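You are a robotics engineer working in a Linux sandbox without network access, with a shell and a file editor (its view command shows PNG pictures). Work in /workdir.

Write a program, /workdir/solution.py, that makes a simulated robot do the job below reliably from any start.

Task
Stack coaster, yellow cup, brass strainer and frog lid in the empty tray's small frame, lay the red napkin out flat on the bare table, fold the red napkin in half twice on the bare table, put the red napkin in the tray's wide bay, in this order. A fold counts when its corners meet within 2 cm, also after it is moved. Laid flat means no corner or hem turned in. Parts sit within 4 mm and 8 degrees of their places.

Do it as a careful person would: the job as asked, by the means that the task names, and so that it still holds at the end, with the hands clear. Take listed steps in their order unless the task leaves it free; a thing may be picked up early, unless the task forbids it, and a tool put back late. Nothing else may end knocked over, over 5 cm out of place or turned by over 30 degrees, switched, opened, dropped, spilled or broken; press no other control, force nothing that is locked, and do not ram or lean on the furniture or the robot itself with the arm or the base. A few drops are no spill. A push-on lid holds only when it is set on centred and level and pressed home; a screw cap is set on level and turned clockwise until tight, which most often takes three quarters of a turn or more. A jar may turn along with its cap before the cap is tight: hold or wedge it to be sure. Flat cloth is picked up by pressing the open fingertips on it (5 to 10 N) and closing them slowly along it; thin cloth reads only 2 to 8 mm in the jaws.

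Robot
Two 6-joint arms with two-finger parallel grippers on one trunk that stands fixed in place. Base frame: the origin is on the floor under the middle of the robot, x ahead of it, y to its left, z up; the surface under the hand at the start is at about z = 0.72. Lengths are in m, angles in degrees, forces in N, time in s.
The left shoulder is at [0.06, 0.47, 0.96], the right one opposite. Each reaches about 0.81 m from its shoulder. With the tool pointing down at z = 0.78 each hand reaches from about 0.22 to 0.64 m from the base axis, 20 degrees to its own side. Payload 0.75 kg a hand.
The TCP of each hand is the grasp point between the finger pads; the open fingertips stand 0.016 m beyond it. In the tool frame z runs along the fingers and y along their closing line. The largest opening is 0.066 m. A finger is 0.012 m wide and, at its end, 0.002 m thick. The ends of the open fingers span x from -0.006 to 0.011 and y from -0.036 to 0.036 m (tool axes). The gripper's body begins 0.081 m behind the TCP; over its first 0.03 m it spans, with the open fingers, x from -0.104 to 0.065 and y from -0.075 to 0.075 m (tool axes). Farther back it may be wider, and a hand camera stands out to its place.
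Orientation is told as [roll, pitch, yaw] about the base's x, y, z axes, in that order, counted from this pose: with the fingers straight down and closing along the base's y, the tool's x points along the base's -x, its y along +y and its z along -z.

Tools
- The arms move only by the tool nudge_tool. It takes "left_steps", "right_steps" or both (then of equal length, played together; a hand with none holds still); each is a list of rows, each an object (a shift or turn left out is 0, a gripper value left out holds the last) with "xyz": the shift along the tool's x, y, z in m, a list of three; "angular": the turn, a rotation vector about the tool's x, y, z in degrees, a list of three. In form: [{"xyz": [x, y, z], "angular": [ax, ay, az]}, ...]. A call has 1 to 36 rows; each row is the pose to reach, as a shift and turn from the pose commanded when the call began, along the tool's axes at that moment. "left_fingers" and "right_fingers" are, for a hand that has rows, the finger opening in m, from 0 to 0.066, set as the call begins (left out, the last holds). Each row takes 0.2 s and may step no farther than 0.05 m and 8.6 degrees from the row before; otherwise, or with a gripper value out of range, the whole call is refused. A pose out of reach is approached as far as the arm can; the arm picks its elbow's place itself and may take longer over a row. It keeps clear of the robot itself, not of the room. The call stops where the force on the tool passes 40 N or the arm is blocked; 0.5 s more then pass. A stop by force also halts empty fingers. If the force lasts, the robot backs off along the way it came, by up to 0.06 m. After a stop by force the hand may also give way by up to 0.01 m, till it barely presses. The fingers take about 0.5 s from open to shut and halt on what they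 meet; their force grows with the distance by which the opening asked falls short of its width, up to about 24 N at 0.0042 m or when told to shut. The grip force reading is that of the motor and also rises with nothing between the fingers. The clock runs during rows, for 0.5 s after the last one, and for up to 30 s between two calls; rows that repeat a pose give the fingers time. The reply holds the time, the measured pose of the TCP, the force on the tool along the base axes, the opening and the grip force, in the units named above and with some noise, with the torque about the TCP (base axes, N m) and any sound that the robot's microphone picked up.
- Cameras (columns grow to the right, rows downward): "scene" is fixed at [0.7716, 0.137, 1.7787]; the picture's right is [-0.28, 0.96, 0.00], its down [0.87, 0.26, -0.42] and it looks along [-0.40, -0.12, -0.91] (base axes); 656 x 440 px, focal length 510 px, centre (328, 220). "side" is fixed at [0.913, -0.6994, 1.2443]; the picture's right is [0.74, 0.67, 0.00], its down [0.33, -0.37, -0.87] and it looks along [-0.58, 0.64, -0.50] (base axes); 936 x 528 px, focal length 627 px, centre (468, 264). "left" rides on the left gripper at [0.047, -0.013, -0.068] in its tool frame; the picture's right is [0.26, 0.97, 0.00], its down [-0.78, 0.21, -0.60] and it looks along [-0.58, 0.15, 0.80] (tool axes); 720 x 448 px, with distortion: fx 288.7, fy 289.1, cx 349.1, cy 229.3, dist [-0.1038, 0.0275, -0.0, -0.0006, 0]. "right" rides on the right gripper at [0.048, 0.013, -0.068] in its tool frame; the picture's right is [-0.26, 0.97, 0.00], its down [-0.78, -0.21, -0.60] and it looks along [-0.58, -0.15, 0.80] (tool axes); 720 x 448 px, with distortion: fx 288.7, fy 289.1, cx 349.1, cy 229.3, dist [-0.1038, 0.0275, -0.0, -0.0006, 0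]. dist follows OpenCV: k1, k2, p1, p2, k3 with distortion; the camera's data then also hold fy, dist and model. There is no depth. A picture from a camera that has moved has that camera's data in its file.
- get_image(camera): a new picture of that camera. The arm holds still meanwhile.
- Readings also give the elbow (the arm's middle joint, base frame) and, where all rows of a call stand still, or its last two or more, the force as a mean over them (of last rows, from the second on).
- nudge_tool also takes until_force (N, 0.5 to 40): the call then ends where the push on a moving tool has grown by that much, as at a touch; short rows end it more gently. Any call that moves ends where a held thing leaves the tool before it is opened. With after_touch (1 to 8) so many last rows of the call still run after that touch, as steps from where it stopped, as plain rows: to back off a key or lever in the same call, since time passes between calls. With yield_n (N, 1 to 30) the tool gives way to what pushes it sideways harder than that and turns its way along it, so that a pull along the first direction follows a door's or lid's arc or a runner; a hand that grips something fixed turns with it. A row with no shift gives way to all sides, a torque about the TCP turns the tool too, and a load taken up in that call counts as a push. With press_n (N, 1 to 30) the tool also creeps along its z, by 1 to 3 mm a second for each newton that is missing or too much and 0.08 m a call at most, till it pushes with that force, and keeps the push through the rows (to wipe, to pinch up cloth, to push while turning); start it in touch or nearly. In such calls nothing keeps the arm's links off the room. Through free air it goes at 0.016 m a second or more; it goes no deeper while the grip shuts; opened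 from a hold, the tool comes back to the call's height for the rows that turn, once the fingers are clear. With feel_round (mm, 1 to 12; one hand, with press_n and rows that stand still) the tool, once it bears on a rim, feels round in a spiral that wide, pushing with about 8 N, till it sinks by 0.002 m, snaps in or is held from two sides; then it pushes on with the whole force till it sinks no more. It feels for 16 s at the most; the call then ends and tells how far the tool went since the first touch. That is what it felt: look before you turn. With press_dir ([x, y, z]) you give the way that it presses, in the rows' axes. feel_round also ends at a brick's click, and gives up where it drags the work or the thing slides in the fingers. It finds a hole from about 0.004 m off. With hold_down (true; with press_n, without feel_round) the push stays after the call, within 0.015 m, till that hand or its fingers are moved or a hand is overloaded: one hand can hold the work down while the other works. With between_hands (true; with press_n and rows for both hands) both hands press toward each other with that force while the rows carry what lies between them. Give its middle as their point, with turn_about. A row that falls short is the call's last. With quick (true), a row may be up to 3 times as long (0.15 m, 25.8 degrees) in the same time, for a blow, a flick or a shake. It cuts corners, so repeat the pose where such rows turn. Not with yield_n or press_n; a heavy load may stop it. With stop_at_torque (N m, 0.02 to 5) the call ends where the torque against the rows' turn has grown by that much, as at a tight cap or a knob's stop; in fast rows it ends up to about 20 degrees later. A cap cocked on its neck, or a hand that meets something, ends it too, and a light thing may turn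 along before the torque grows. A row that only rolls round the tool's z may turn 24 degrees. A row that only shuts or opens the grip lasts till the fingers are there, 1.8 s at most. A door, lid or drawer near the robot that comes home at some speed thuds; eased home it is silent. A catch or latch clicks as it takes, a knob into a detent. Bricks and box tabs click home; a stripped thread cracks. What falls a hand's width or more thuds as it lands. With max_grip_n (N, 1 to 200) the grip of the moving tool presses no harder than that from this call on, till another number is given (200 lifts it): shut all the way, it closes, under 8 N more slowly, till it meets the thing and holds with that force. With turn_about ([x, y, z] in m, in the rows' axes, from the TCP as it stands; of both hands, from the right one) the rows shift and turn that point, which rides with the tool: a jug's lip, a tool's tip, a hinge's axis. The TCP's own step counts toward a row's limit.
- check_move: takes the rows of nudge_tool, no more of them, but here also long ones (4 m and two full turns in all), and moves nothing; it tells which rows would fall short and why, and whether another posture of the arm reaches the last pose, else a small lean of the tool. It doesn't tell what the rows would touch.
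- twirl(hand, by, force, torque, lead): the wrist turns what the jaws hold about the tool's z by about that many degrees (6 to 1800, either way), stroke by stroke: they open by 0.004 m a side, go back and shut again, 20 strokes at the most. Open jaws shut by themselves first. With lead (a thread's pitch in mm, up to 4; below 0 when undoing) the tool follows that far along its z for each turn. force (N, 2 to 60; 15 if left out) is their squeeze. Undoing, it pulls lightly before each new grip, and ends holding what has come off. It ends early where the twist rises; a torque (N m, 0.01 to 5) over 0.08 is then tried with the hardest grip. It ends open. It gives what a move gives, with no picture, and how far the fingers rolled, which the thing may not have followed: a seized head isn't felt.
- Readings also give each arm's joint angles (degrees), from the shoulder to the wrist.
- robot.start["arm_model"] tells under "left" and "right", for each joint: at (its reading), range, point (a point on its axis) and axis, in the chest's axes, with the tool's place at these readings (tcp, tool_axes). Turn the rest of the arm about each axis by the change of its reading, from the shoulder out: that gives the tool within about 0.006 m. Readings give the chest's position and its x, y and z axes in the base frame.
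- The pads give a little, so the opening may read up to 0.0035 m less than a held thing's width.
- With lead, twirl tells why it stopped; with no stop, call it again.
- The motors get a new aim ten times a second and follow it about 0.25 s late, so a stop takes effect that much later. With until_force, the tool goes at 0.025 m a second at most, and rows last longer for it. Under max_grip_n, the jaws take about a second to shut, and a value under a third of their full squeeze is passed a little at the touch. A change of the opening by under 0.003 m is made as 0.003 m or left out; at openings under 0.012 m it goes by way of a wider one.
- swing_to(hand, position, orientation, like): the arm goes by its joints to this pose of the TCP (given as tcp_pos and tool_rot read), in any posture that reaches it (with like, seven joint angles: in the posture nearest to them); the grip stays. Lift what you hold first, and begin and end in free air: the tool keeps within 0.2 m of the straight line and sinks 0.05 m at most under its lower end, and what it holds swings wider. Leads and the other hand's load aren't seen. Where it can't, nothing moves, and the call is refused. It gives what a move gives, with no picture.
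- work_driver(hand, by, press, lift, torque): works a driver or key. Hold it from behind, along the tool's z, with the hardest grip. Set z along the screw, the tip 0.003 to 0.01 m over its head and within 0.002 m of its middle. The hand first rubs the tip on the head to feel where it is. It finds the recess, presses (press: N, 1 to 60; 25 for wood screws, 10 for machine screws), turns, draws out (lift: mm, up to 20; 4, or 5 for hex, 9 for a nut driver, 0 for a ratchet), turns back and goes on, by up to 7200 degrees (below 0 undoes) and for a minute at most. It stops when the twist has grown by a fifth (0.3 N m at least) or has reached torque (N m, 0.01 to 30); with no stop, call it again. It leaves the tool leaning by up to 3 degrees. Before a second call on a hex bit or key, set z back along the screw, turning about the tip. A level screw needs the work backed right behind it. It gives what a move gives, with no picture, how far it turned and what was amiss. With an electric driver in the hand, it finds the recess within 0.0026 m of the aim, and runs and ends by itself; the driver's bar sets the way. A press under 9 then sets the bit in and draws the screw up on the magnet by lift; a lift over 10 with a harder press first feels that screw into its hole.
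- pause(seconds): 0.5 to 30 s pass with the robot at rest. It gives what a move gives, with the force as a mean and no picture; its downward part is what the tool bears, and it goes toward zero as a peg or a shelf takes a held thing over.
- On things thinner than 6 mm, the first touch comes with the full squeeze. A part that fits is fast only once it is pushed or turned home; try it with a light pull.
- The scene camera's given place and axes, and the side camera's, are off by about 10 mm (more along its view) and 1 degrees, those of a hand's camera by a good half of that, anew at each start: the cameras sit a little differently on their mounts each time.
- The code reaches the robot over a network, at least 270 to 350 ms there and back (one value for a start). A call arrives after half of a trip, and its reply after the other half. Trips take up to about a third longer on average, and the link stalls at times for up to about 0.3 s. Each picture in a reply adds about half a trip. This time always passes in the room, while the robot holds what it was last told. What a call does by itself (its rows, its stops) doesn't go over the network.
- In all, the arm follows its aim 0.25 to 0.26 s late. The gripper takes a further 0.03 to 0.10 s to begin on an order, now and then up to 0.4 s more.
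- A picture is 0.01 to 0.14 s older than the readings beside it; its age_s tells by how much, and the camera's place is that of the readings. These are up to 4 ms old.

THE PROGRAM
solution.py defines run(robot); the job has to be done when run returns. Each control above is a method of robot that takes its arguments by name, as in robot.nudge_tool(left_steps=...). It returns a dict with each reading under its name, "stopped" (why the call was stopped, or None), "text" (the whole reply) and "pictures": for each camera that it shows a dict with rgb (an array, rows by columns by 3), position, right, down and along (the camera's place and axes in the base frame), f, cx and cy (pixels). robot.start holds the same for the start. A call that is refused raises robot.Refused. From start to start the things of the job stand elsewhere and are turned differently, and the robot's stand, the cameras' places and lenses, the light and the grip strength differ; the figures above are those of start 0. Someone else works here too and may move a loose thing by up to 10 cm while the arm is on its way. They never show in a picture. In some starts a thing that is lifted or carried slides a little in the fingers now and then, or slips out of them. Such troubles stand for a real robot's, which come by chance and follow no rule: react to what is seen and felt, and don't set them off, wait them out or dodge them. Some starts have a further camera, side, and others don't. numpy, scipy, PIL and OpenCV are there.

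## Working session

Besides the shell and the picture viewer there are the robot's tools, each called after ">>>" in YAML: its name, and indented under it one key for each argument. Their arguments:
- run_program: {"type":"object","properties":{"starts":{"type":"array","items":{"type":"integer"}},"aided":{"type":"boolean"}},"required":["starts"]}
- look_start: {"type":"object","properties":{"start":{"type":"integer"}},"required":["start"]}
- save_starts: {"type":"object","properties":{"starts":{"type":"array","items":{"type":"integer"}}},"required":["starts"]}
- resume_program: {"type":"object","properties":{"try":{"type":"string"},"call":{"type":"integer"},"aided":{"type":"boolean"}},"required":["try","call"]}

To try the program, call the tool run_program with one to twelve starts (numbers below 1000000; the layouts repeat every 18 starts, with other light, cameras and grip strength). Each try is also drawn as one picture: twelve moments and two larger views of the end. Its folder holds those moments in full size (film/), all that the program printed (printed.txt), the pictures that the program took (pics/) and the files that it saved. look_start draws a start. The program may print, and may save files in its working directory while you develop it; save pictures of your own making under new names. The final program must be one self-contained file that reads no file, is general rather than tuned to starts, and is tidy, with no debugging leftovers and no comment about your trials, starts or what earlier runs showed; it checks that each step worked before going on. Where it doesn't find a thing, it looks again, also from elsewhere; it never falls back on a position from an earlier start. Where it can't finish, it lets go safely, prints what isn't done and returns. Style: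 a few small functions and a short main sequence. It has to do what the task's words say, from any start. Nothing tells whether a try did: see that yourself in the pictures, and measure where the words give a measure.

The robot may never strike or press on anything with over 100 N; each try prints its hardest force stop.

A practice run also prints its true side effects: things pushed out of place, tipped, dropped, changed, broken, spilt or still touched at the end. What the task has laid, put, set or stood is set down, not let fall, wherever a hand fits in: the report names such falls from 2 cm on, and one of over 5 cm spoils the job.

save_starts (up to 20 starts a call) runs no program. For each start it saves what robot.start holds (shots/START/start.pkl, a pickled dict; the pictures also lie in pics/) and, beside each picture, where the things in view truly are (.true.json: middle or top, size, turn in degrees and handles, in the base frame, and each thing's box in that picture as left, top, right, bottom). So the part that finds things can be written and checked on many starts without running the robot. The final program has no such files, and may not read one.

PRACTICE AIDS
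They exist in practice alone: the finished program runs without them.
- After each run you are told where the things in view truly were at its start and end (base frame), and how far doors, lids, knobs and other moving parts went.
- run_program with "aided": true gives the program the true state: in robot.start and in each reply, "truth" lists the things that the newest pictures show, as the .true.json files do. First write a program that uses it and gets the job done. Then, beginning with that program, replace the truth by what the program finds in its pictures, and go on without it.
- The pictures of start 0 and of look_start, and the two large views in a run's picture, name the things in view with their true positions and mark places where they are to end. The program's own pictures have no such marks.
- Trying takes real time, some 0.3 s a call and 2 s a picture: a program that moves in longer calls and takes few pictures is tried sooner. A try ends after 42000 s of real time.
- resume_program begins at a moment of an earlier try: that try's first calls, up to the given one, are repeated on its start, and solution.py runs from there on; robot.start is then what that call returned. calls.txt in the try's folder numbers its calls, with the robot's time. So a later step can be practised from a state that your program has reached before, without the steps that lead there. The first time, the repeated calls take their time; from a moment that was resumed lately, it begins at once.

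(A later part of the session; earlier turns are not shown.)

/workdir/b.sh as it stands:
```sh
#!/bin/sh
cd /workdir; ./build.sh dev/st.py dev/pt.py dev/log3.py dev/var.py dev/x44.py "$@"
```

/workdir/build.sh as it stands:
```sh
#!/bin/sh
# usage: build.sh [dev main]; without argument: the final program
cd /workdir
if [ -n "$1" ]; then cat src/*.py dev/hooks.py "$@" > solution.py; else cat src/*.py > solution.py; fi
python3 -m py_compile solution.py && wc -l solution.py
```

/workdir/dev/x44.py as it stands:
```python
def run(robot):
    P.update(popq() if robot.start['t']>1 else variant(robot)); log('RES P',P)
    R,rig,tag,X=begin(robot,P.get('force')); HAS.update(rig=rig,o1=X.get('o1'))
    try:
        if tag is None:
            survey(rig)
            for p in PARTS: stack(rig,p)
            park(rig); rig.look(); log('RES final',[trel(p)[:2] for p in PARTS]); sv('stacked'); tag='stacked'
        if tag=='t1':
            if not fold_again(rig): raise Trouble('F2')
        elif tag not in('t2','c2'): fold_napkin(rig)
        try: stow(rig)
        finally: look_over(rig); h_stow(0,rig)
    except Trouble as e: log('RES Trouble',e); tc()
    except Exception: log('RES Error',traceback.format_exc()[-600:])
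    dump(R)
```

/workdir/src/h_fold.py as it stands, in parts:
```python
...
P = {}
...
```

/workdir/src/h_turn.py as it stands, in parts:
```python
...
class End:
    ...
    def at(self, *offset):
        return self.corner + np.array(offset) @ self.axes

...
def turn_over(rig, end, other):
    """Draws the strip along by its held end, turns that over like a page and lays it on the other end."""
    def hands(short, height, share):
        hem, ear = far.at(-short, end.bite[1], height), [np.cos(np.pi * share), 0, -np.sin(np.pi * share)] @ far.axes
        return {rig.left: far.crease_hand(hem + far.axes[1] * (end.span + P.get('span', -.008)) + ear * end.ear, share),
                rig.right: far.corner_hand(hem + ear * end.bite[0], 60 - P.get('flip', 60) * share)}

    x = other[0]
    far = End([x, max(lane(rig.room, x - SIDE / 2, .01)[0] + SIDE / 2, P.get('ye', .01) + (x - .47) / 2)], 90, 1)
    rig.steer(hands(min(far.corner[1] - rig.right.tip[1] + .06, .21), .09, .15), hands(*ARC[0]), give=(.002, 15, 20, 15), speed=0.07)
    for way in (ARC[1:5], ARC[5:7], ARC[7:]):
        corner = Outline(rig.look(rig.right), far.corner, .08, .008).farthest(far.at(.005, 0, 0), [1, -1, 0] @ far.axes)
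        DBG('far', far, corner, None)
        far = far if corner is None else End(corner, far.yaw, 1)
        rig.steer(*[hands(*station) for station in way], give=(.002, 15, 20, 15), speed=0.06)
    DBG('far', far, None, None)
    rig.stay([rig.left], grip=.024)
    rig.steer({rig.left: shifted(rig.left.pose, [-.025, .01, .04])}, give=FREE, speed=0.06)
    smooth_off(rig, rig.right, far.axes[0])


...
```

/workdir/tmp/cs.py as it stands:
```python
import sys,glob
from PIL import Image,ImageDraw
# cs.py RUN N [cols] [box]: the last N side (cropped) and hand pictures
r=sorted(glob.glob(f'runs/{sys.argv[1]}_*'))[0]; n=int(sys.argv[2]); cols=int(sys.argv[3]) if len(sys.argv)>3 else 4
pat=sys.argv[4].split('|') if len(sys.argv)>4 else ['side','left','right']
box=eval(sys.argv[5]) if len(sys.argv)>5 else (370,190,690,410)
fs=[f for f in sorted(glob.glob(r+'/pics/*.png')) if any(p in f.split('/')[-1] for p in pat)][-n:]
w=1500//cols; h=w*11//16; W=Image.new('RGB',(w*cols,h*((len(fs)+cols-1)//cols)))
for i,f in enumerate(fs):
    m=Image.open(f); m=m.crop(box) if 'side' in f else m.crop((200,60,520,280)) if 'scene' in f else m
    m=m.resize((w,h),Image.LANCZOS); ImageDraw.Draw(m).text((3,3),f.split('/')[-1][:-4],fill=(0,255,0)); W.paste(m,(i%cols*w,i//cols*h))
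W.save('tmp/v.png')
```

```bash
cd /workdir && grep ^RES runs/195_*/dev.txt | tail -n +7; python3 tmp/cs.py 195 30 6 "side"
```

```text
RES  raised 0.002 [24, 64, 121] seen [-21, 11, 28] true [[1, 5, 25], [-10, 8, 19]] far [[-13, 4, 0], [-13, 3, -1]]
RES  raised 0.002 [24, 63, 123] seen [-18, 11, 21] true [[0, 6, 27], [-12, 10, 20]] far [[-14, 4, 0], [-14, 4, -1]]
RES  round hd-61 t52>96 [75, 45, 24] [0, -1, 0] bite [26, 19] true [[11, 13], [20, 19]] ear [17]
RES  taken True [0.002, 0.0022] [[-18, 5, -7], [-26, 3, -12]]
RES  far [454, 30] seen [-4, -5] False c [[-2, 6, 3], [2, -6, 11], [-230, 10, 100], [-237, 4, 102]] tips [[-228, 113, 105], [-225, 25, 89]] ['hd-41 t51>-48', 'hd-5 t42>65'] [2, 2]
RES  far [453, 31] seen [3, -10] False c [[-2, 5, 4], [2, -5, 13], [-90, 4, 112], [-99, 0, 118]] tips [[-69, 107, 105], [-89, 17, 98]] ['hd25 t32>-40', 'hd1 t32>39'] [2, 2]
RES  far [453, 30] seen [-1, -12] False c [[-1, 6, 3], [1, -6, 11], [-24, -5, 50], [-30, -12, 57]] tips [[-18, 102, 62], [-27, 10, 35]] ['hd62 t34>-40', 'hd0 t21>25'] [2, 2]
RES  far [455, 28] seen False False c [[-1, 6, 1], [1, -6, 9], [-26, -6, 31], [-33, -9, 38]] tips [[-16, 102, 20], [-25, 9, 17]] ['hd67 t30>-39', 'hd-8 t23>36'] [2, 2]
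RES  off [455, 28] [[-6, -1, 1], [6, 1, 9], [14, -34, 30], [18, -40, 37]] tip [-1, -33, 16]
RES  off [455, 28] [[-6, -2, 1], [6, 2, 8], [14, -28, 32], [17, -32, 36]] tip [-1, -33, 16]
RES  off [455, 29] [[-6, -2, 1], [6, 2, 1], [20, -2, 1], [23, -4, 1]] tip [8, 0, 23]
RES  overview 0.0192 [145, 155] -6 0.85 [130, 140, 138, 125] (0.28, 0.747)
RES F2 True 3D 29 xy 29 [[-16, -1, 1], [-5, 3, 1], [10, -1, 1], [13, -3, 1]]
RES state t2 277
RES  overview 0.0192 [146, 155] -6 0.85 [130, 140, 138, 125] (0.28, 0.747)
RES end -1 [481, 18] -100 [[-4, 32, 1], [-9, 22, 1], [-8, 7, 1], [-7, 4, 1]]
RES  crease [-4, 156]
RES  pinched 0.0014 hd79 t26>3 [10, 128, 16] seen [-10, 1, 6] moved [[0, 0, 0], [0, 0, 0], [1, -1, 0], [1, 0, 0]]
RES  raised 0.0014 [31, 78, 121] seen [-10, 19, 5] true [[-4, 32, 1], [-9, 22, 4], [-8, 22, 3], [-7, 22, 8]] far [[0, 0, 0], [0, 0, 3]]
RES  raised 0.0014 [30, 77, 123] seen [-10, 19, 6] true [[-4, 31, 1], [-8, 22, 6], [-8, 21, 5], [-7, 22, 9]] far [[0, -1, 0], [1, 0, 5]]
RES  round hd57 t53>-102 [72, 53, 36] [0, -1, 1] bite [26, 20] true [[20, 18], [25, 18], [24, 19], [25, 15]] ear [14]
RES  taken True [0.0022, 0.0014] [[-16, 18, -8], [-19, 9, -17], [-22, 4, -12], [-19, 1, -17]]
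RES  carry both 0.002 hd-5 t19>-57 [78, -433, 160] [[46, 76, 137], [34, 79, 132], [-19, 3, -15], [-16, 1, -16]]
RES  carry alone 0.002 hd-6 t19>-56 [78, -431, 162] [[48, 74, 139], [37, 78, 136], [-21, 2, -13], [-16, -2, -15]]
RES  carry up 0.002 hd-12 t36>-15 [62, -432, 305] [[81, 22, 243], [86, 45, 239], [-21, 1, -14], [-16, -5, -16]]
RES  carry over 0.002 hd-135 t41>-134 [-78, 121, 296] [[86, 5, 237], [100, 28, 233], [-23, 6, -17], [-15, 2, -21]]
RES  carry lay 0.002 hd-133 t40>-137 [-97, 126, 201] [[95, -5, 183], [83, -15, 210], [-23, 5, -16], [-14, 2, -22]]
RES  carry lay 0.002 hd-129 t35>-131 [-67, 102, 137] [[42, -55, 141], [32, -63, 170], [-23, 6, -16], [-15, 2, -21]]
RES  carry lay 0.002 hd-120 t30>-120 [-23, 60, 98] [[32, -122, 102], [24, -131, 131], [-23, 6, -15], [-15, 4, -21]]
RES  carry lay 0.002 hd-90 t20>-91 [38, -4, 26] [[51, -152, 9], [20, -167, 15], [-23, 7, -15], [-16, 2, -20]]
RES  off [263, 450] [[8, 16, 1], [-8, -16, 6], [167, -45, 48], [162, -37, 50]] tip [160, -29, 26]
RES  off [263, 450] [[8, 16, 1], [-8, -16, 6], [172, -50, 38], [164, -44, 37]] tip [161, -29, 26]
RES  off [263, 450] [[8, 16, 1], [-8, -16, 6], [192, -54, 7], [188, -46, 9]] tip [203, -28, 29]
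RES  overview 0.0283 [153, 235] -11 0.79 [179, 145, 223, 112] (0.39, 0.76)
RES STOW 3D 202 xy 202 [[-87, 41, 1], [-102, 9, 6], [97, -29, 7], [93, -21, 9]] box [-153, -73] [89, 101] (0.39, 0.76)
RES Trouble the napkin has come unfolded
```

View /workdir/tmp/v.png

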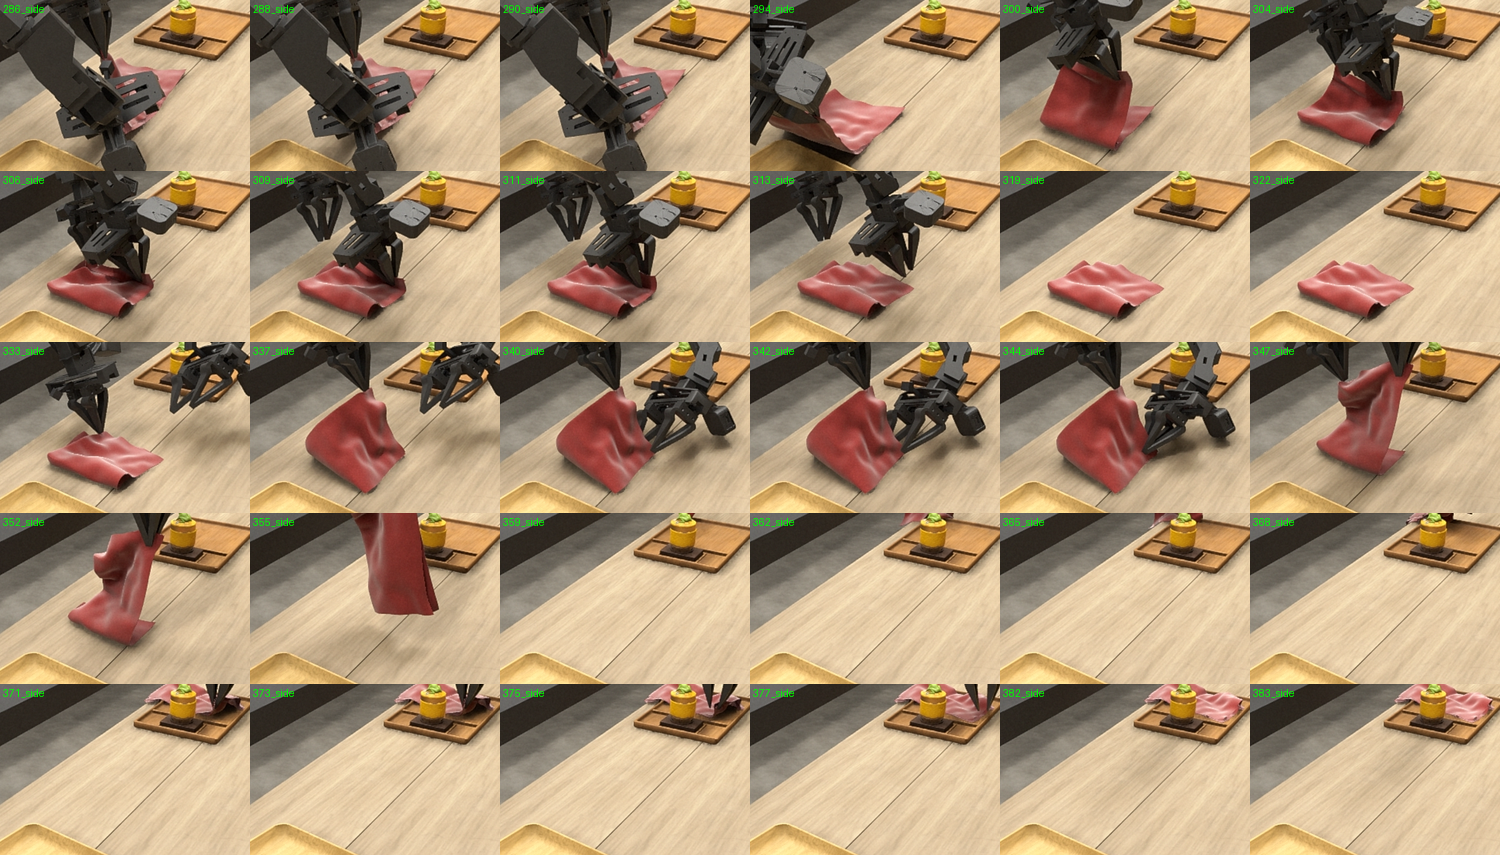

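```bash
cd /workdir && grep -B8 "RES  off" runs/195_start77/dev.txt | head -9 | cut -c1-260; python3 - <<'E'
s=open('src/h_turn.py').read()
s=s.replace("P.get('span', -.008)","P.get('span', -.016)").replace("far.corner, .08, .008)","far.corner, .08, .01)").replace("far.at(-short, end.bite[1], height)","far.at(-short, end.bite[1] + P.get('dv', .008), height)")
open('src/h_turn.py','w').write(s)
E
echo "dict(stop='t2')" > dev/q.txt; ./b.sh
```

```text
   miss r [-0.6 -0.3 -0.7]
#264 pic {'camera': 'side'}
RES  far [455, 28] seen False False c [[-1, 6, 1], [1, -6, 9], [-26, -6, 31], [-33, -9, 38]] tips [[-16, 102, 20], [-25, 9, 17]] ['hd67 t30>-39', 'hd-8 t23>36'] [2, 2]
#265 t=476.6 rt=140 1 {'left_fingers': 0.024} l:[0.3454, 0.0134, 0.7507][-27.8, 8.6, 66.4] F[-3.4, 6.6, 3.0] w0.0239  ['left_mean force: [-2.87, 6.73, 3.16]', 'right_mean force: [-0.61, 0.12, 2.65]']
   ease 0.0 ['hd66 t30>-40']
#266 t=478.7 rt=146 6 {} l:[0.3105, 0.0194, 0.7864][-27.3, 8.1, 65.5] F[3.5, -7.4, -6.7] w0.0239  
   miss l [-9.6 -3.5 -4.4]
#267 pic {'camera': 'side'}
RES  off [455, 28] [[-6, -1, 1], [6, 1, 9], [14, -34, 30], [18, -40, 37]] tip [-1, -33, 16]
2099 solution.py
```

>>> resume_program:
  try: "runs/167_start77"
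  call: 225
  aided: true

```text
start 77: the program ran to its end; ended at 504 s after 59 calls; force stops 0; side effects: none; picture: runs/196_start77/film.png
truly, at the start (base frame, m): wooden coaster middle [0.535, 0.364, 0.728], turned 6.0 degrees; yellow guest cup middle [0.655, 0.22, 0.745], turned 102.0 degrees; brass strainer middle [0.438, 0.171, 0.736], turned 28.0 degrees; frog lid middle [0.332, 0.219, 0.737], turned -62.0 degrees; red napkin middle [0.416, -0.261, 0.738], its own corners [[0.35, -0.178, 0.749], [0.328, -0.314, 0.748], [0.483, -0.345, 0.725], [0.498, -0.195, 0.73]], 31% lying open; bare table top [0.493, 0.14, 0.72], turned -90.0 degrees; tray's wide bay top [0.385, 0.464, 0.726], turned -90.0 degrees; guest tray middle [0.385, 0.42, 0.728], turned -90.0 degrees; bamboo dish middle [0.419, -0.262, 0.731], turned -97.0 degrees; spare wooden slat middle [0.692, 0.485, 0.886], turned -90.0 degrees; white tea cup middle [0.702, 0.558, 0.872], turned 145.0 degrees; purple-banded tea cup middle [0.665, 0.635, 0.876], turned 171.0 degrees; white-rimmed tasting cup middle [0.795, 0.253, 0.754], turned -160.0 degrees
truly, at the end (base frame, m): wooden coaster middle [0.385, 0.326, 0.734], turned 90.0 degrees; yellow guest cup middle [0.386, 0.325, 0.765], turned 50.0 degrees; brass strainer middle [0.385, 0.324, 0.784], turned 41.0 degrees; frog lid middle [0.385, 0.323, 0.811], turned -25.0 degrees; red napkin middle [0.375, -0.041, 0.725], its own corners [[0.45, 0.028, 0.722], [0.439, 0.025, 0.721], [0.446, 0.013, 0.723], [0.442, 0.02, 0.723]], 26% lying open; bare table top [0.493, 0.14, 0.72], turned -90.0 degrees; tray's wide bay top [0.385, 0.464, 0.726], turned -90.0 degrees; bamboo dish middle [0.419, -0.262, 0.731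], turned -97.0 degrees; guest tray middle [0.385, 0.42, 0.728], turned -90.0 degrees
```

```bash
cd /workdir && grep ^RES runs/196_*/dev.txt | tail -n +9;  grep -B9 "RES  off" runs/196_start77/dev.txt | head -9 | cut -c1-260
```

```text
RES  round hd-61 t51>94 [76, 43, 21] [1, -3, 1] bite [27, 20] true [[11, 13], [21, 19]] ear [15]
RES  taken True [0.002, 0.002] [[-21, 6, -7], [-27, 5, -12]]
RES  far [442, 34] seen [-8, -4] False c [[-2, 6, 4], [2, -6, 11], [-230, 3, 99], [-239, 0, 101]] tips [[-237, 105, 106], [-225, 22, 88]] ['hd-41 t52>-48', 'hd-6 t41>66'] [2, 2]
RES  far [443, 31] seen [1, -8] False c [[-1, 6, 3], [2, -6, 11], [-85, 9, 104], [-96, 6, 110]] tips [[-68, 111, 113], [-84, 25, 90]] ['hd27 t33>-43', 'hd2 t32>41'] [2, 2]
RES  far [443, 31] seen [0, -9] False c [[-1, 6, 3], [2, -6, 11], [-68, 7, 86], [-76, 3, 92]] tips [[-36, 109, 90], [-67, 24, 70]] ['hd43 t33>-40', 'hd2 t30>36'] [2, 2]
RES  far [444, 31] seen False False c [[-1, 6, 3], [1, -6, 11], [-48, 9, 53], [-53, 5, 62]] tips [[-17, 106, 43], [-50, 26, 38]] ['hd66 t31>-38', 'hd-0 t24>26'] [2, 2]
RES  off [444, 31] [[-6, -1, 3], [6, 1, 11], [-8, -47, 53], [-4, -53, 61]] tip [-26, -49, 38]
RES  off [444, 31] [[-6, -1, 1], [6, 2, 2], [-3, -6, 3], [2, -13, 3]] tip [-27, -49, 38]
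RES  off [444, 31] [[-6, -1, 1], [6, 2, 2], [-3, -6, 3], [2, -13, 3]] tip [-28, -11, 33]
RES  overview 0.0182 [140, 143] -3 0.91 [130, 133, 136, 140] (0.26, 0.746)
RES F2 True 3D 15 xy 15 [[-5, 4, 1], [6, 6, 2], [-2, -1, 3], [2, -8, 3]]
RES state t2 283
RES Trouble stop
   miss l [ 1.9 -2.7 25.4]
   miss r [ -6.4 -22.5  20.1]
#270 pic {'camera': 'side'}
RES  far [444, 31] seen False False c [[-1, 6, 3], [1, -6, 11], [-48, 9, 53], [-53, 5, 62]] tips [[-17, 106, 43], [-50, 26, 38]] ['hd66 t31>-38', 'hd-0 t24>26'] [2, 2]
#271 t=482.6 rt=136 1 {'left_fingers': 0.024} l:[0.3365, 0.0193, 0.7739][-28.4, 7.9, 66.4] F[-2.7, 6.1, 3.6] w0.0239  ['left_mean force: [-2.77, 5.62, 3.91]', 'right_mean force: [-5.7, -8.95, 2.51]']
   ease 0.0 ['hd66 t30>-38']
#272 t=484.7 rt=142 6 {} l:[0.3104, 0.0323, 0.81][-27.9, 8.1, 66.7] F[4.1, -7.4, -6.3] w0.0239  
   miss l [-0.7  3.5 -4. ]
#273 pic {'camera': 'side'}
```

```bash
cd /workdir && grep -n "^#25[5-9]\|^#26" runs/196_start77/dev.txt | grep -v pic | cut -c1-420; grep "^#263" runs/195_start77/dev.txt | cut -c1-300;  python3 tmp/cs.py 196 8 4 side "(330,60,730,335)"
```

```text
67:#257 t=469.3 rt=96 18 {} l:[0.3268, -0.0543, 0.8408][-28.8, -12.8, 27.2] F[4.9, -11.2, -3.1] w0.002 r:[0.4047, -0.0734, 0.8354][24.9, -22.5, -6.9] F[-5.4, -6.6, 2.3] w0.002  ['right hand out of reach, approached as far as the arm can: row 15 (row 15: the arm would meet the other arm; short by 0.004 m and 0.0 degrees)']
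70:#258 t=470.3 rt=98 3 {} l:[0.3291, -0.0441, 0.848][-30.3, -10.5, 30.7] F[5.0, -11.1, -3.7] w0.002 r:[0.4055, -0.0723, 0.835][24.9, -22.6, -6.9] F[-5.8, -6.8, 3.8] w0.002  ['right hand out of reach, approached as far as the arm can: row 1 (row 1: the arm would meet the other arm; short by 0.015 m and 1.0 degrees)']
73:#259 t=471.8 rt=102 3 {} l:[0.3297, -0.0311, 0.8445][-31.6, -6.5, 35.8] F[5.4, -10.2, -4.1] w0.002 r:[0.406, -0.0515, 0.8231][24.1, -23.9, -6.6] F[-4.9, -8.5, 3.6] w0.002  ['right hand out of reach, approached as far as the arm can: row 3 (row 3: the arm would meet the other arm; short by 0.009 m and 1.0 degrees)']
80:#262 t=474.3 rt=110 8 {} l:[0.3331, -0.0145, 0.8367][-32.0, -2.1, 42.5] F[4.3, -8.7, -4.3] w0.002 r:[0.407, -0.0388, 0.8113][21.7, -24.9, -6.2] F[-5.4, -8.2, 2.0] w0.002  ['right hand out of reach, approached as far as the arm can: row 2 (row 2: the arm would meet the other arm; short by 0.009 m and 2.0 degrees)']
83:#263 t=475.3 rt=114 6 {} l:[0.3329, -0.0069, 0.8286][-32.4, -1.4, 46.2] F[3.0, -5.6, -0.2] w0.002 r:[0.4076, -0.037, 0.809][21.4, -24.7, -5.7] F[-5.2, -7.6, 2.9] w0.002  ['right hand out of reach, approached as far as the arm can: row 1 (row 1: the arm would meet the other arm; short by 0.014 m and 2.0 degrees)']
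86:#264 t=476.3 rt=117 5 {} l:[0.3317, 0.0016, 0.8207][-32.1, -1.0, 48.7] F[1.6, -2.9, 1.2] w0.002 r:[0.4078, -0.0333, 0.8041][20.4, -24.1, -5.5] F[-6.0, -8.8, 2.4] w0.002  ['right hand out of reach, approached as far as the arm can: row 1 (row 1: the arm would meet the other arm; short by 0.011 m and 2.0 degrees)']
93:#267 t=478.9 rt=125 8 {} l:[0.3303, 0.0129, 0.7924][-31.8, 3.4, 58.8] F[-2.0, 6.0, 2.3] w0.002 r:[0.407, -0.0202, 0.7833][15.4, -24.8, -4.0] F[-4.9, -9.0, 2.6] w0.002  ['right hand out of reach, approached as far as the arm can: row 3 (row 3: the arm would meet the other arm; short by 0.01 m and 4.0 degrees)']
96:#268 t=479.9 rt=128 4 {} l:[0.3331, 0.0157, 0.7823][-29.9, 6.0, 62.9] F[-1.9, 5.7, 3.2] w0.002 r:[0.4077, -0.0177, 0.778][14.4, -23.7, -4.3] F[-5.1, -9.8, 2.7] w0.002  ['right hand out of reach, approached as far as the arm can: row 1 (row 1: the arm would meet the other arm; short by 0.012 m and 4.0 degrees)']
99:#269 t=481.0 rt=131 4 {} l:[0.3364, 0.0195, 0.7752][-28.5, 7.8, 66.2] F[-2.2, 5.1, 3.5] w0.002 r:[0.4076, -0.0144, 0.7727][12.8, -22.1, -3.8] F[-5.2, -9.1, 3.6] w0.002  ['right hand out of reach, approached as far as the arm can: row 1 (row 1: the arm would meet the other arm; short by 0.01 m and 3.0 degrees)']
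#263 t=474.9 rt=130 5 {} l:[0.3522, 0.0175, 0.7516][-28.0, 8.6, 67.1] F[-2.0, 7.6, 3.7] w0.002 r:[0.4375, 0.0058, 0.7517][18.1, -17.1, -12.5] F[-0.9, 2.9, 3.4] w0.0022  
```

View /workdir/tmp/v.png

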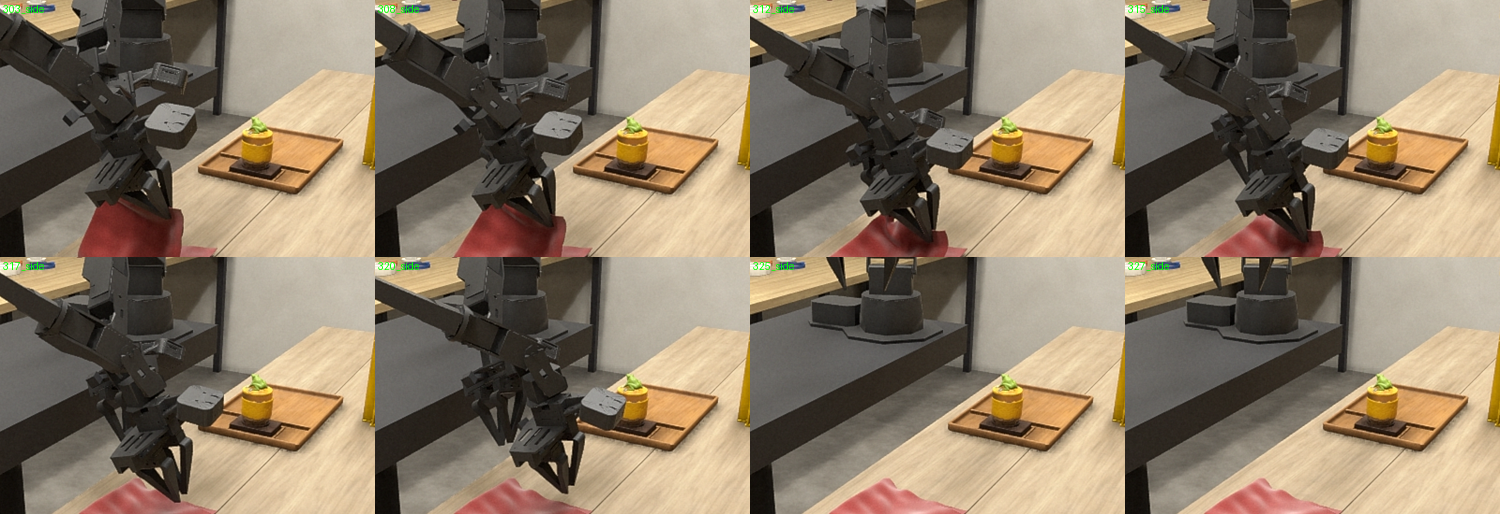

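```bash
cd /workdir && ls && wc -l src/*.py && cat src/h_turn.py
```

```text
__pycache__
b.sh
bak
build.sh
dev
lg.sh
pics
pin.sh
r.sh
res.sh
runs
shots
show.sh
solution.py
src
start0
states
tmp
v2.sh
v3.sh
v4.sh
  109 src/a_base.py
   90 src/b1_room.py
  255 src/b2_robot.py
  270 src/c_vision.py
  156 src/d_survey.py
  206 src/e_stack.py
  129 src/f_cloth.py
  160 src/g_lay.py
  210 src/h_fold.py
  180 src/h_turn.py
   29 src/i_main.py
 1794 total


# ---------------------------------------------------------------- the second fold, and stowing
# One hand lifts an end of the folded napkin by its crease, so that the open corner stands out in free air.
# The other hand takes all layers of that corner by their faces, which keeps them flat and in line.

BITE = np.array([.026, .02])     # how far from the open corner its hand holds, in the axes of the end
# Stations of the end that is turned over: distance from the other end, height, and share of the turn.
ARC = [(.21, .11, .3), (.175, .13, .42), (.139, .138, .5), (.09, .133, .61), (.057, .117, .69), (.03, .092, .78),
       (.01, .055, .89), (0, .018, 1)]


class End:
    """The right (side 1) or left end of the folded napkin. Its axes run into the cloth, to the crease and up."""

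    def __init__(self, corner, yaw, side):
        self.corner, self.yaw, self.side = at_height(corner, 0), yaw, side
        self.axes = np.array([toward(yaw), toward(yaw + 90 * side), UP])

    def at(self, *offset):
        return self.corner + np.array(offset) @ self.axes

    def crease_hand(self, tip, share=0.0):
        """The hand that holds the crease, after a share of the turn."""
        return tilted(hand_pose(tip, self.yaw + self.side * (190 + 160 * share)), self.yaw - self.side * (115 + 25 * share), 30)

    def corner_hand(self, tip, tilt, slope=0.0):
        """The hand that holds the open corner, tilted into the cloth, with the hem rising at a slope."""
        pose = tilted(hand_pose(tip, self.yaw - 90 * self.side, 30), self.yaw, tilt)
        return tilted(pose, self.yaw + 90 * self.side, slope)


def pinch_crease(rig, arm, end, guess, width):
    """Looks at the crease's end, sets one fingertip on the table beside it and shuts the other one onto it."""
    rig.travel({arm: aimed(guess, end.yaw + 180, 20, .09)}, grip=width, max_grip_n=200)
    outline = Outline(rig.look(arm), guess, .07, .006)
    rim = (outline.rim[outline.real & (norm(outline.rim - guess) < .06)] - end.corner) @ end.axes.T
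    if not outline.tip_near(guess, .035, span=35, widest=140):
        return False
    along = rim[rim[:, 1] > rim[:, 1].max() - .025, 0].min()
    across = rim[rim[:, 0] < along + .04, 1].max()
    DBG('crease', end, along, across)
    options = []
    for lean, tilt in product(range(5, 46, 5), (25, 20, 15)):
        pose = tilted(hand_pose([0, 0, 0], end.yaw + 180, lean), end.yaw - 90 * end.side, tilt)
        tips = apply(pose, [[x, side * (width / 2 + .002), 0] for x in (-.006, .011) for side in (-1, 1)])
        options.append((lean - 3 * tilt, shifted(pose, end.at(along + P.get('along', .028), across + .008, .002) - tips[tips[:, 2].argmin()])))
    goal = cheapest(rig, arm, options, width)
    if goal is None:
        raise Trouble("cannot reach the napkin's crease")
    rig.steer({arm: shifted(goal, UP * .03)})
    rig.lower({arm: goal}, hover=.012, within=.003)
    rig.move({arm: shifted(goal, -end.axes[1] * P.get('deep', .01))}, speed=0.04, free=False)
    rig.stay([arm], grip=0)
    end.ear = (arm.tip - end.corner) @ end.axes[0] - along
    return has_cloth(arm)


def take_corner(rig, arm, end, holder, length):
    """Sights the raised open corner, which is a length from the holding hand, and shuts the fingers round it.

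    Returns how far in from the corner they hold, in the axes of the end. Or None.
    """
    corner, rays = end.at(-.008, .003, .022), []
    for attempt in range(2):
        view = rig.look(arm)
        seen = Outline(view, corner, .07, corner[2] - TABLE).farthest(corner, -arm.pose[:3, 0])
        if seen is None and not rays:
            return None
        rays += [] if seen is None else [(seen, unit(seen - view.pose[:3, 3]))]
        corner = least_squares(lambda point: np.r_[np.ravel([np.cross(point - on, way) for on, way in rays]),
                                                   .3 * (norm(point - holder) - length)], corner).x
        hem = unit(holder - end.ear * end.axes[0] - corner)
        axes = np.array([unit(np.cross(np.cross(hem, end.axes[0]), hem)), hem])
        goal = end.corner_hand(corner + BITE @ axes, 70, heading(end.axes[1:] @ hem))
        DBG('raised', end, corner)
        rig.steer(*[{arm: goal @ frame(position=-UP * back)} for back in (.05, 0)[attempt:]], give=(.001, 10, 10, 10), speed=0.05)
    DBG('round', end, corner, goal, axes)
    rig.stay([arm], grip=0)
    return axes @ (arm.tip - corner)


def take_end(rig, corners, side, width):
    """Takes an end of the folded napkin in both hands. Returns it, or None."""
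    lifter, taker = rig.arms[::side]
    crease, corner = corners[[1, 2] if side > 0 else [0, 3]]
    end = End(corner, heading(side * np.array([1, -1, -1, 1]) @ corners), side)
    DBG('end', end)
    rig.travel({taker: end.corner_hand(end.at(-.05, 0, .085), 70, 55)}, grip=.06, max_grip_n=200)
    corner = Outline(rig.look(taker), corner, .07, .006).farthest(corner, [-1, -1, 0] @ end.axes)
    if corner is None or not pinch_crease(rig, lifter, end, crease, width):
        return None
    foot, length = at_height(lifter.tip, 0), norm(lifter.tip - corner) + .007
    DBG('pinched', end, corner)
    rig.steer(*[{lifter: end.crease_hand(foot + rise @ end.axes)} for rise in
                P.get('lifts', ([.004, -.006, .04], [.012, -.02, .075], [.022, -.05, .125]))], speed=0.06)
    end.bite = take_corner(rig, taker, end, lifter.tip, length)
    end.span = norm((end.axes @ (lifter.tip - taker.tip))[1:])
    return end if end.bite is not None and has_cloth(*rig.arms) else None


def turn_over(rig, end, other):
    """Draws the strip along by its held end, turns that over like a page and lays it on the other end."""
    def hands(short, height, share):
        hem, ear = far.at(-short, end.bite[1] + P.get('dv', .008), height), [np.cos(np.pi * share), 0, -np.sin(np.pi * share)] @ far.axes
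        return {rig.left: far.crease_hand(hem + far.axes[1] * (end.span + P.get('span', -.016)) + ear * end.ear, share),
                rig.right: far.corner_hand(hem + ear * end.bite[0], 60 - P.get('flip', 60) * share)}

    x = other[0]
    far = End([x, max(lane(rig.room, x - SIDE / 2, .01)[0] + SIDE / 2, P.get('ye', .01) + (x - .47) / 2)], 90, 1)
    rig.steer(hands(min(far.corner[1] - rig.right.tip[1] + .06, .21), .09, .15), hands(*ARC[0]), give=(.002, 15, 20, 15), speed=0.07)
    for way in (ARC[1:5], ARC[5:7], ARC[7:]):
        corner = Outline(rig.look(rig.right), far.corner, .08, .01).farthest(far.at(.005, 0, 0), [1, -1, 0] @ far.axes)
        DBG('far', far, corner, None)
        far = far if corner is None else End(corner, far.yaw, 1)
        rig.steer(*[hands(*station) for station in way], give=(.002, 15, 20, 15), speed=0.06)
    DBG('far', far, None, None)
    rig.stay([rig.left], grip=.024)
    rig.steer({rig.left: shifted(rig.left.pose, [-.025, .01, .04])}, give=FREE, speed=0.06)
    smooth_off(rig, rig.right, far.axes[0])


def smooth_off(rig, arm, way):
    """Lets go of a corner that stands up between the fingers, and wipes it down along a way."""
    DBG('off', arm)
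    rig.stay([arm], grip=P.get('op', .018))
    DBG('off', arm)
    rig.steer({arm: shifted(arm.pose, way * P.get('wipe', .04) + UP * .004)}, speed=0.04)
    DBG('off', arm)
    rig.steer(lifted(now([arm]), .07), give=FREE)


def fold_again(rig):
    """Folds the strip in half."""
    corners = overview(rig).corners()
    end = take_end(rig, corners, 1, .032)
    if not end:
        return False
    turn_over(rig, end, corners[3])
    return overview(rig).fills(.145, .14, .018)


def fold_napkin(rig):
    """Lays the napkin out and folds it twice; begins anew if a fold does not come out."""
    for attempt in range(P.get('tries', 3)):
        lay_out(rig)
        if fold_once(rig) and fold_again(rig):
            return
        let_go(rig, rig.arms)
    raise Trouble("the corners do not meet")


def stow(rig):
    """Lifts the folded napkin by its open corner and lays it down along the diagonal of the tray's wide bay."""
    def hand(back, height, yaw, lean):
        return {rig.left: TRAY.pose @ hand_pose(P.get('tip', [.04, -.004, 0]) + toward(135) * back + UP * height, yaw, lean)}

    end = take_end(rig, overview(rig).corners(), -1, P.get('wM', .05))
    if not end:
        raise Trouble("cannot pick up the folded napkin")
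    rig.steer({rig.left: end.corner_hand(end.at(.03, .01, .17), 15, 20)} | {rig.right: end.crease_hand(end.at(.04, .115, .13))}, speed=0.07)
    DBG('carry', 'both')
    rig.stay([rig.right], grip=.04)
    rig.steer({rig.right: shifted(rig.right.pose, [-.03, -.06, .04])}, give=FREE)
    park(rig, [rig.right])
    DBG('carry', 'alone')
    rig.steer({rig.left: end.corner_hand(end.at(.03, .03, .3), 0)})
    DBG('carry', 'up')
    rig.travel(hand(.17, .3, -135, 40), over=.3, give=HELD, speed=0.12)
    DBG('carry', 'over')
    for way in P.get('bay', [[(.19, .2, -135, 40)], [(.185, .16, -135, 40), (.15, .135, -130, 35)], [(.09, .1, -120, 30)], [(.035, .055, -105, 25), (0, .026, -90, 20)]]):
        rig.steer(*[hand(*station) for station in way], give=(.002, 15, 20, 15), speed=0.07)
        DBG('carry', 'lay')
    smooth_off(rig, rig.left, TRAY.pose[:3, 0])
    if not overview(rig).fills(.145, .14, .02):
        raise Trouble("the napkin has come unfolded")


def DBG(*a):
    pass
```

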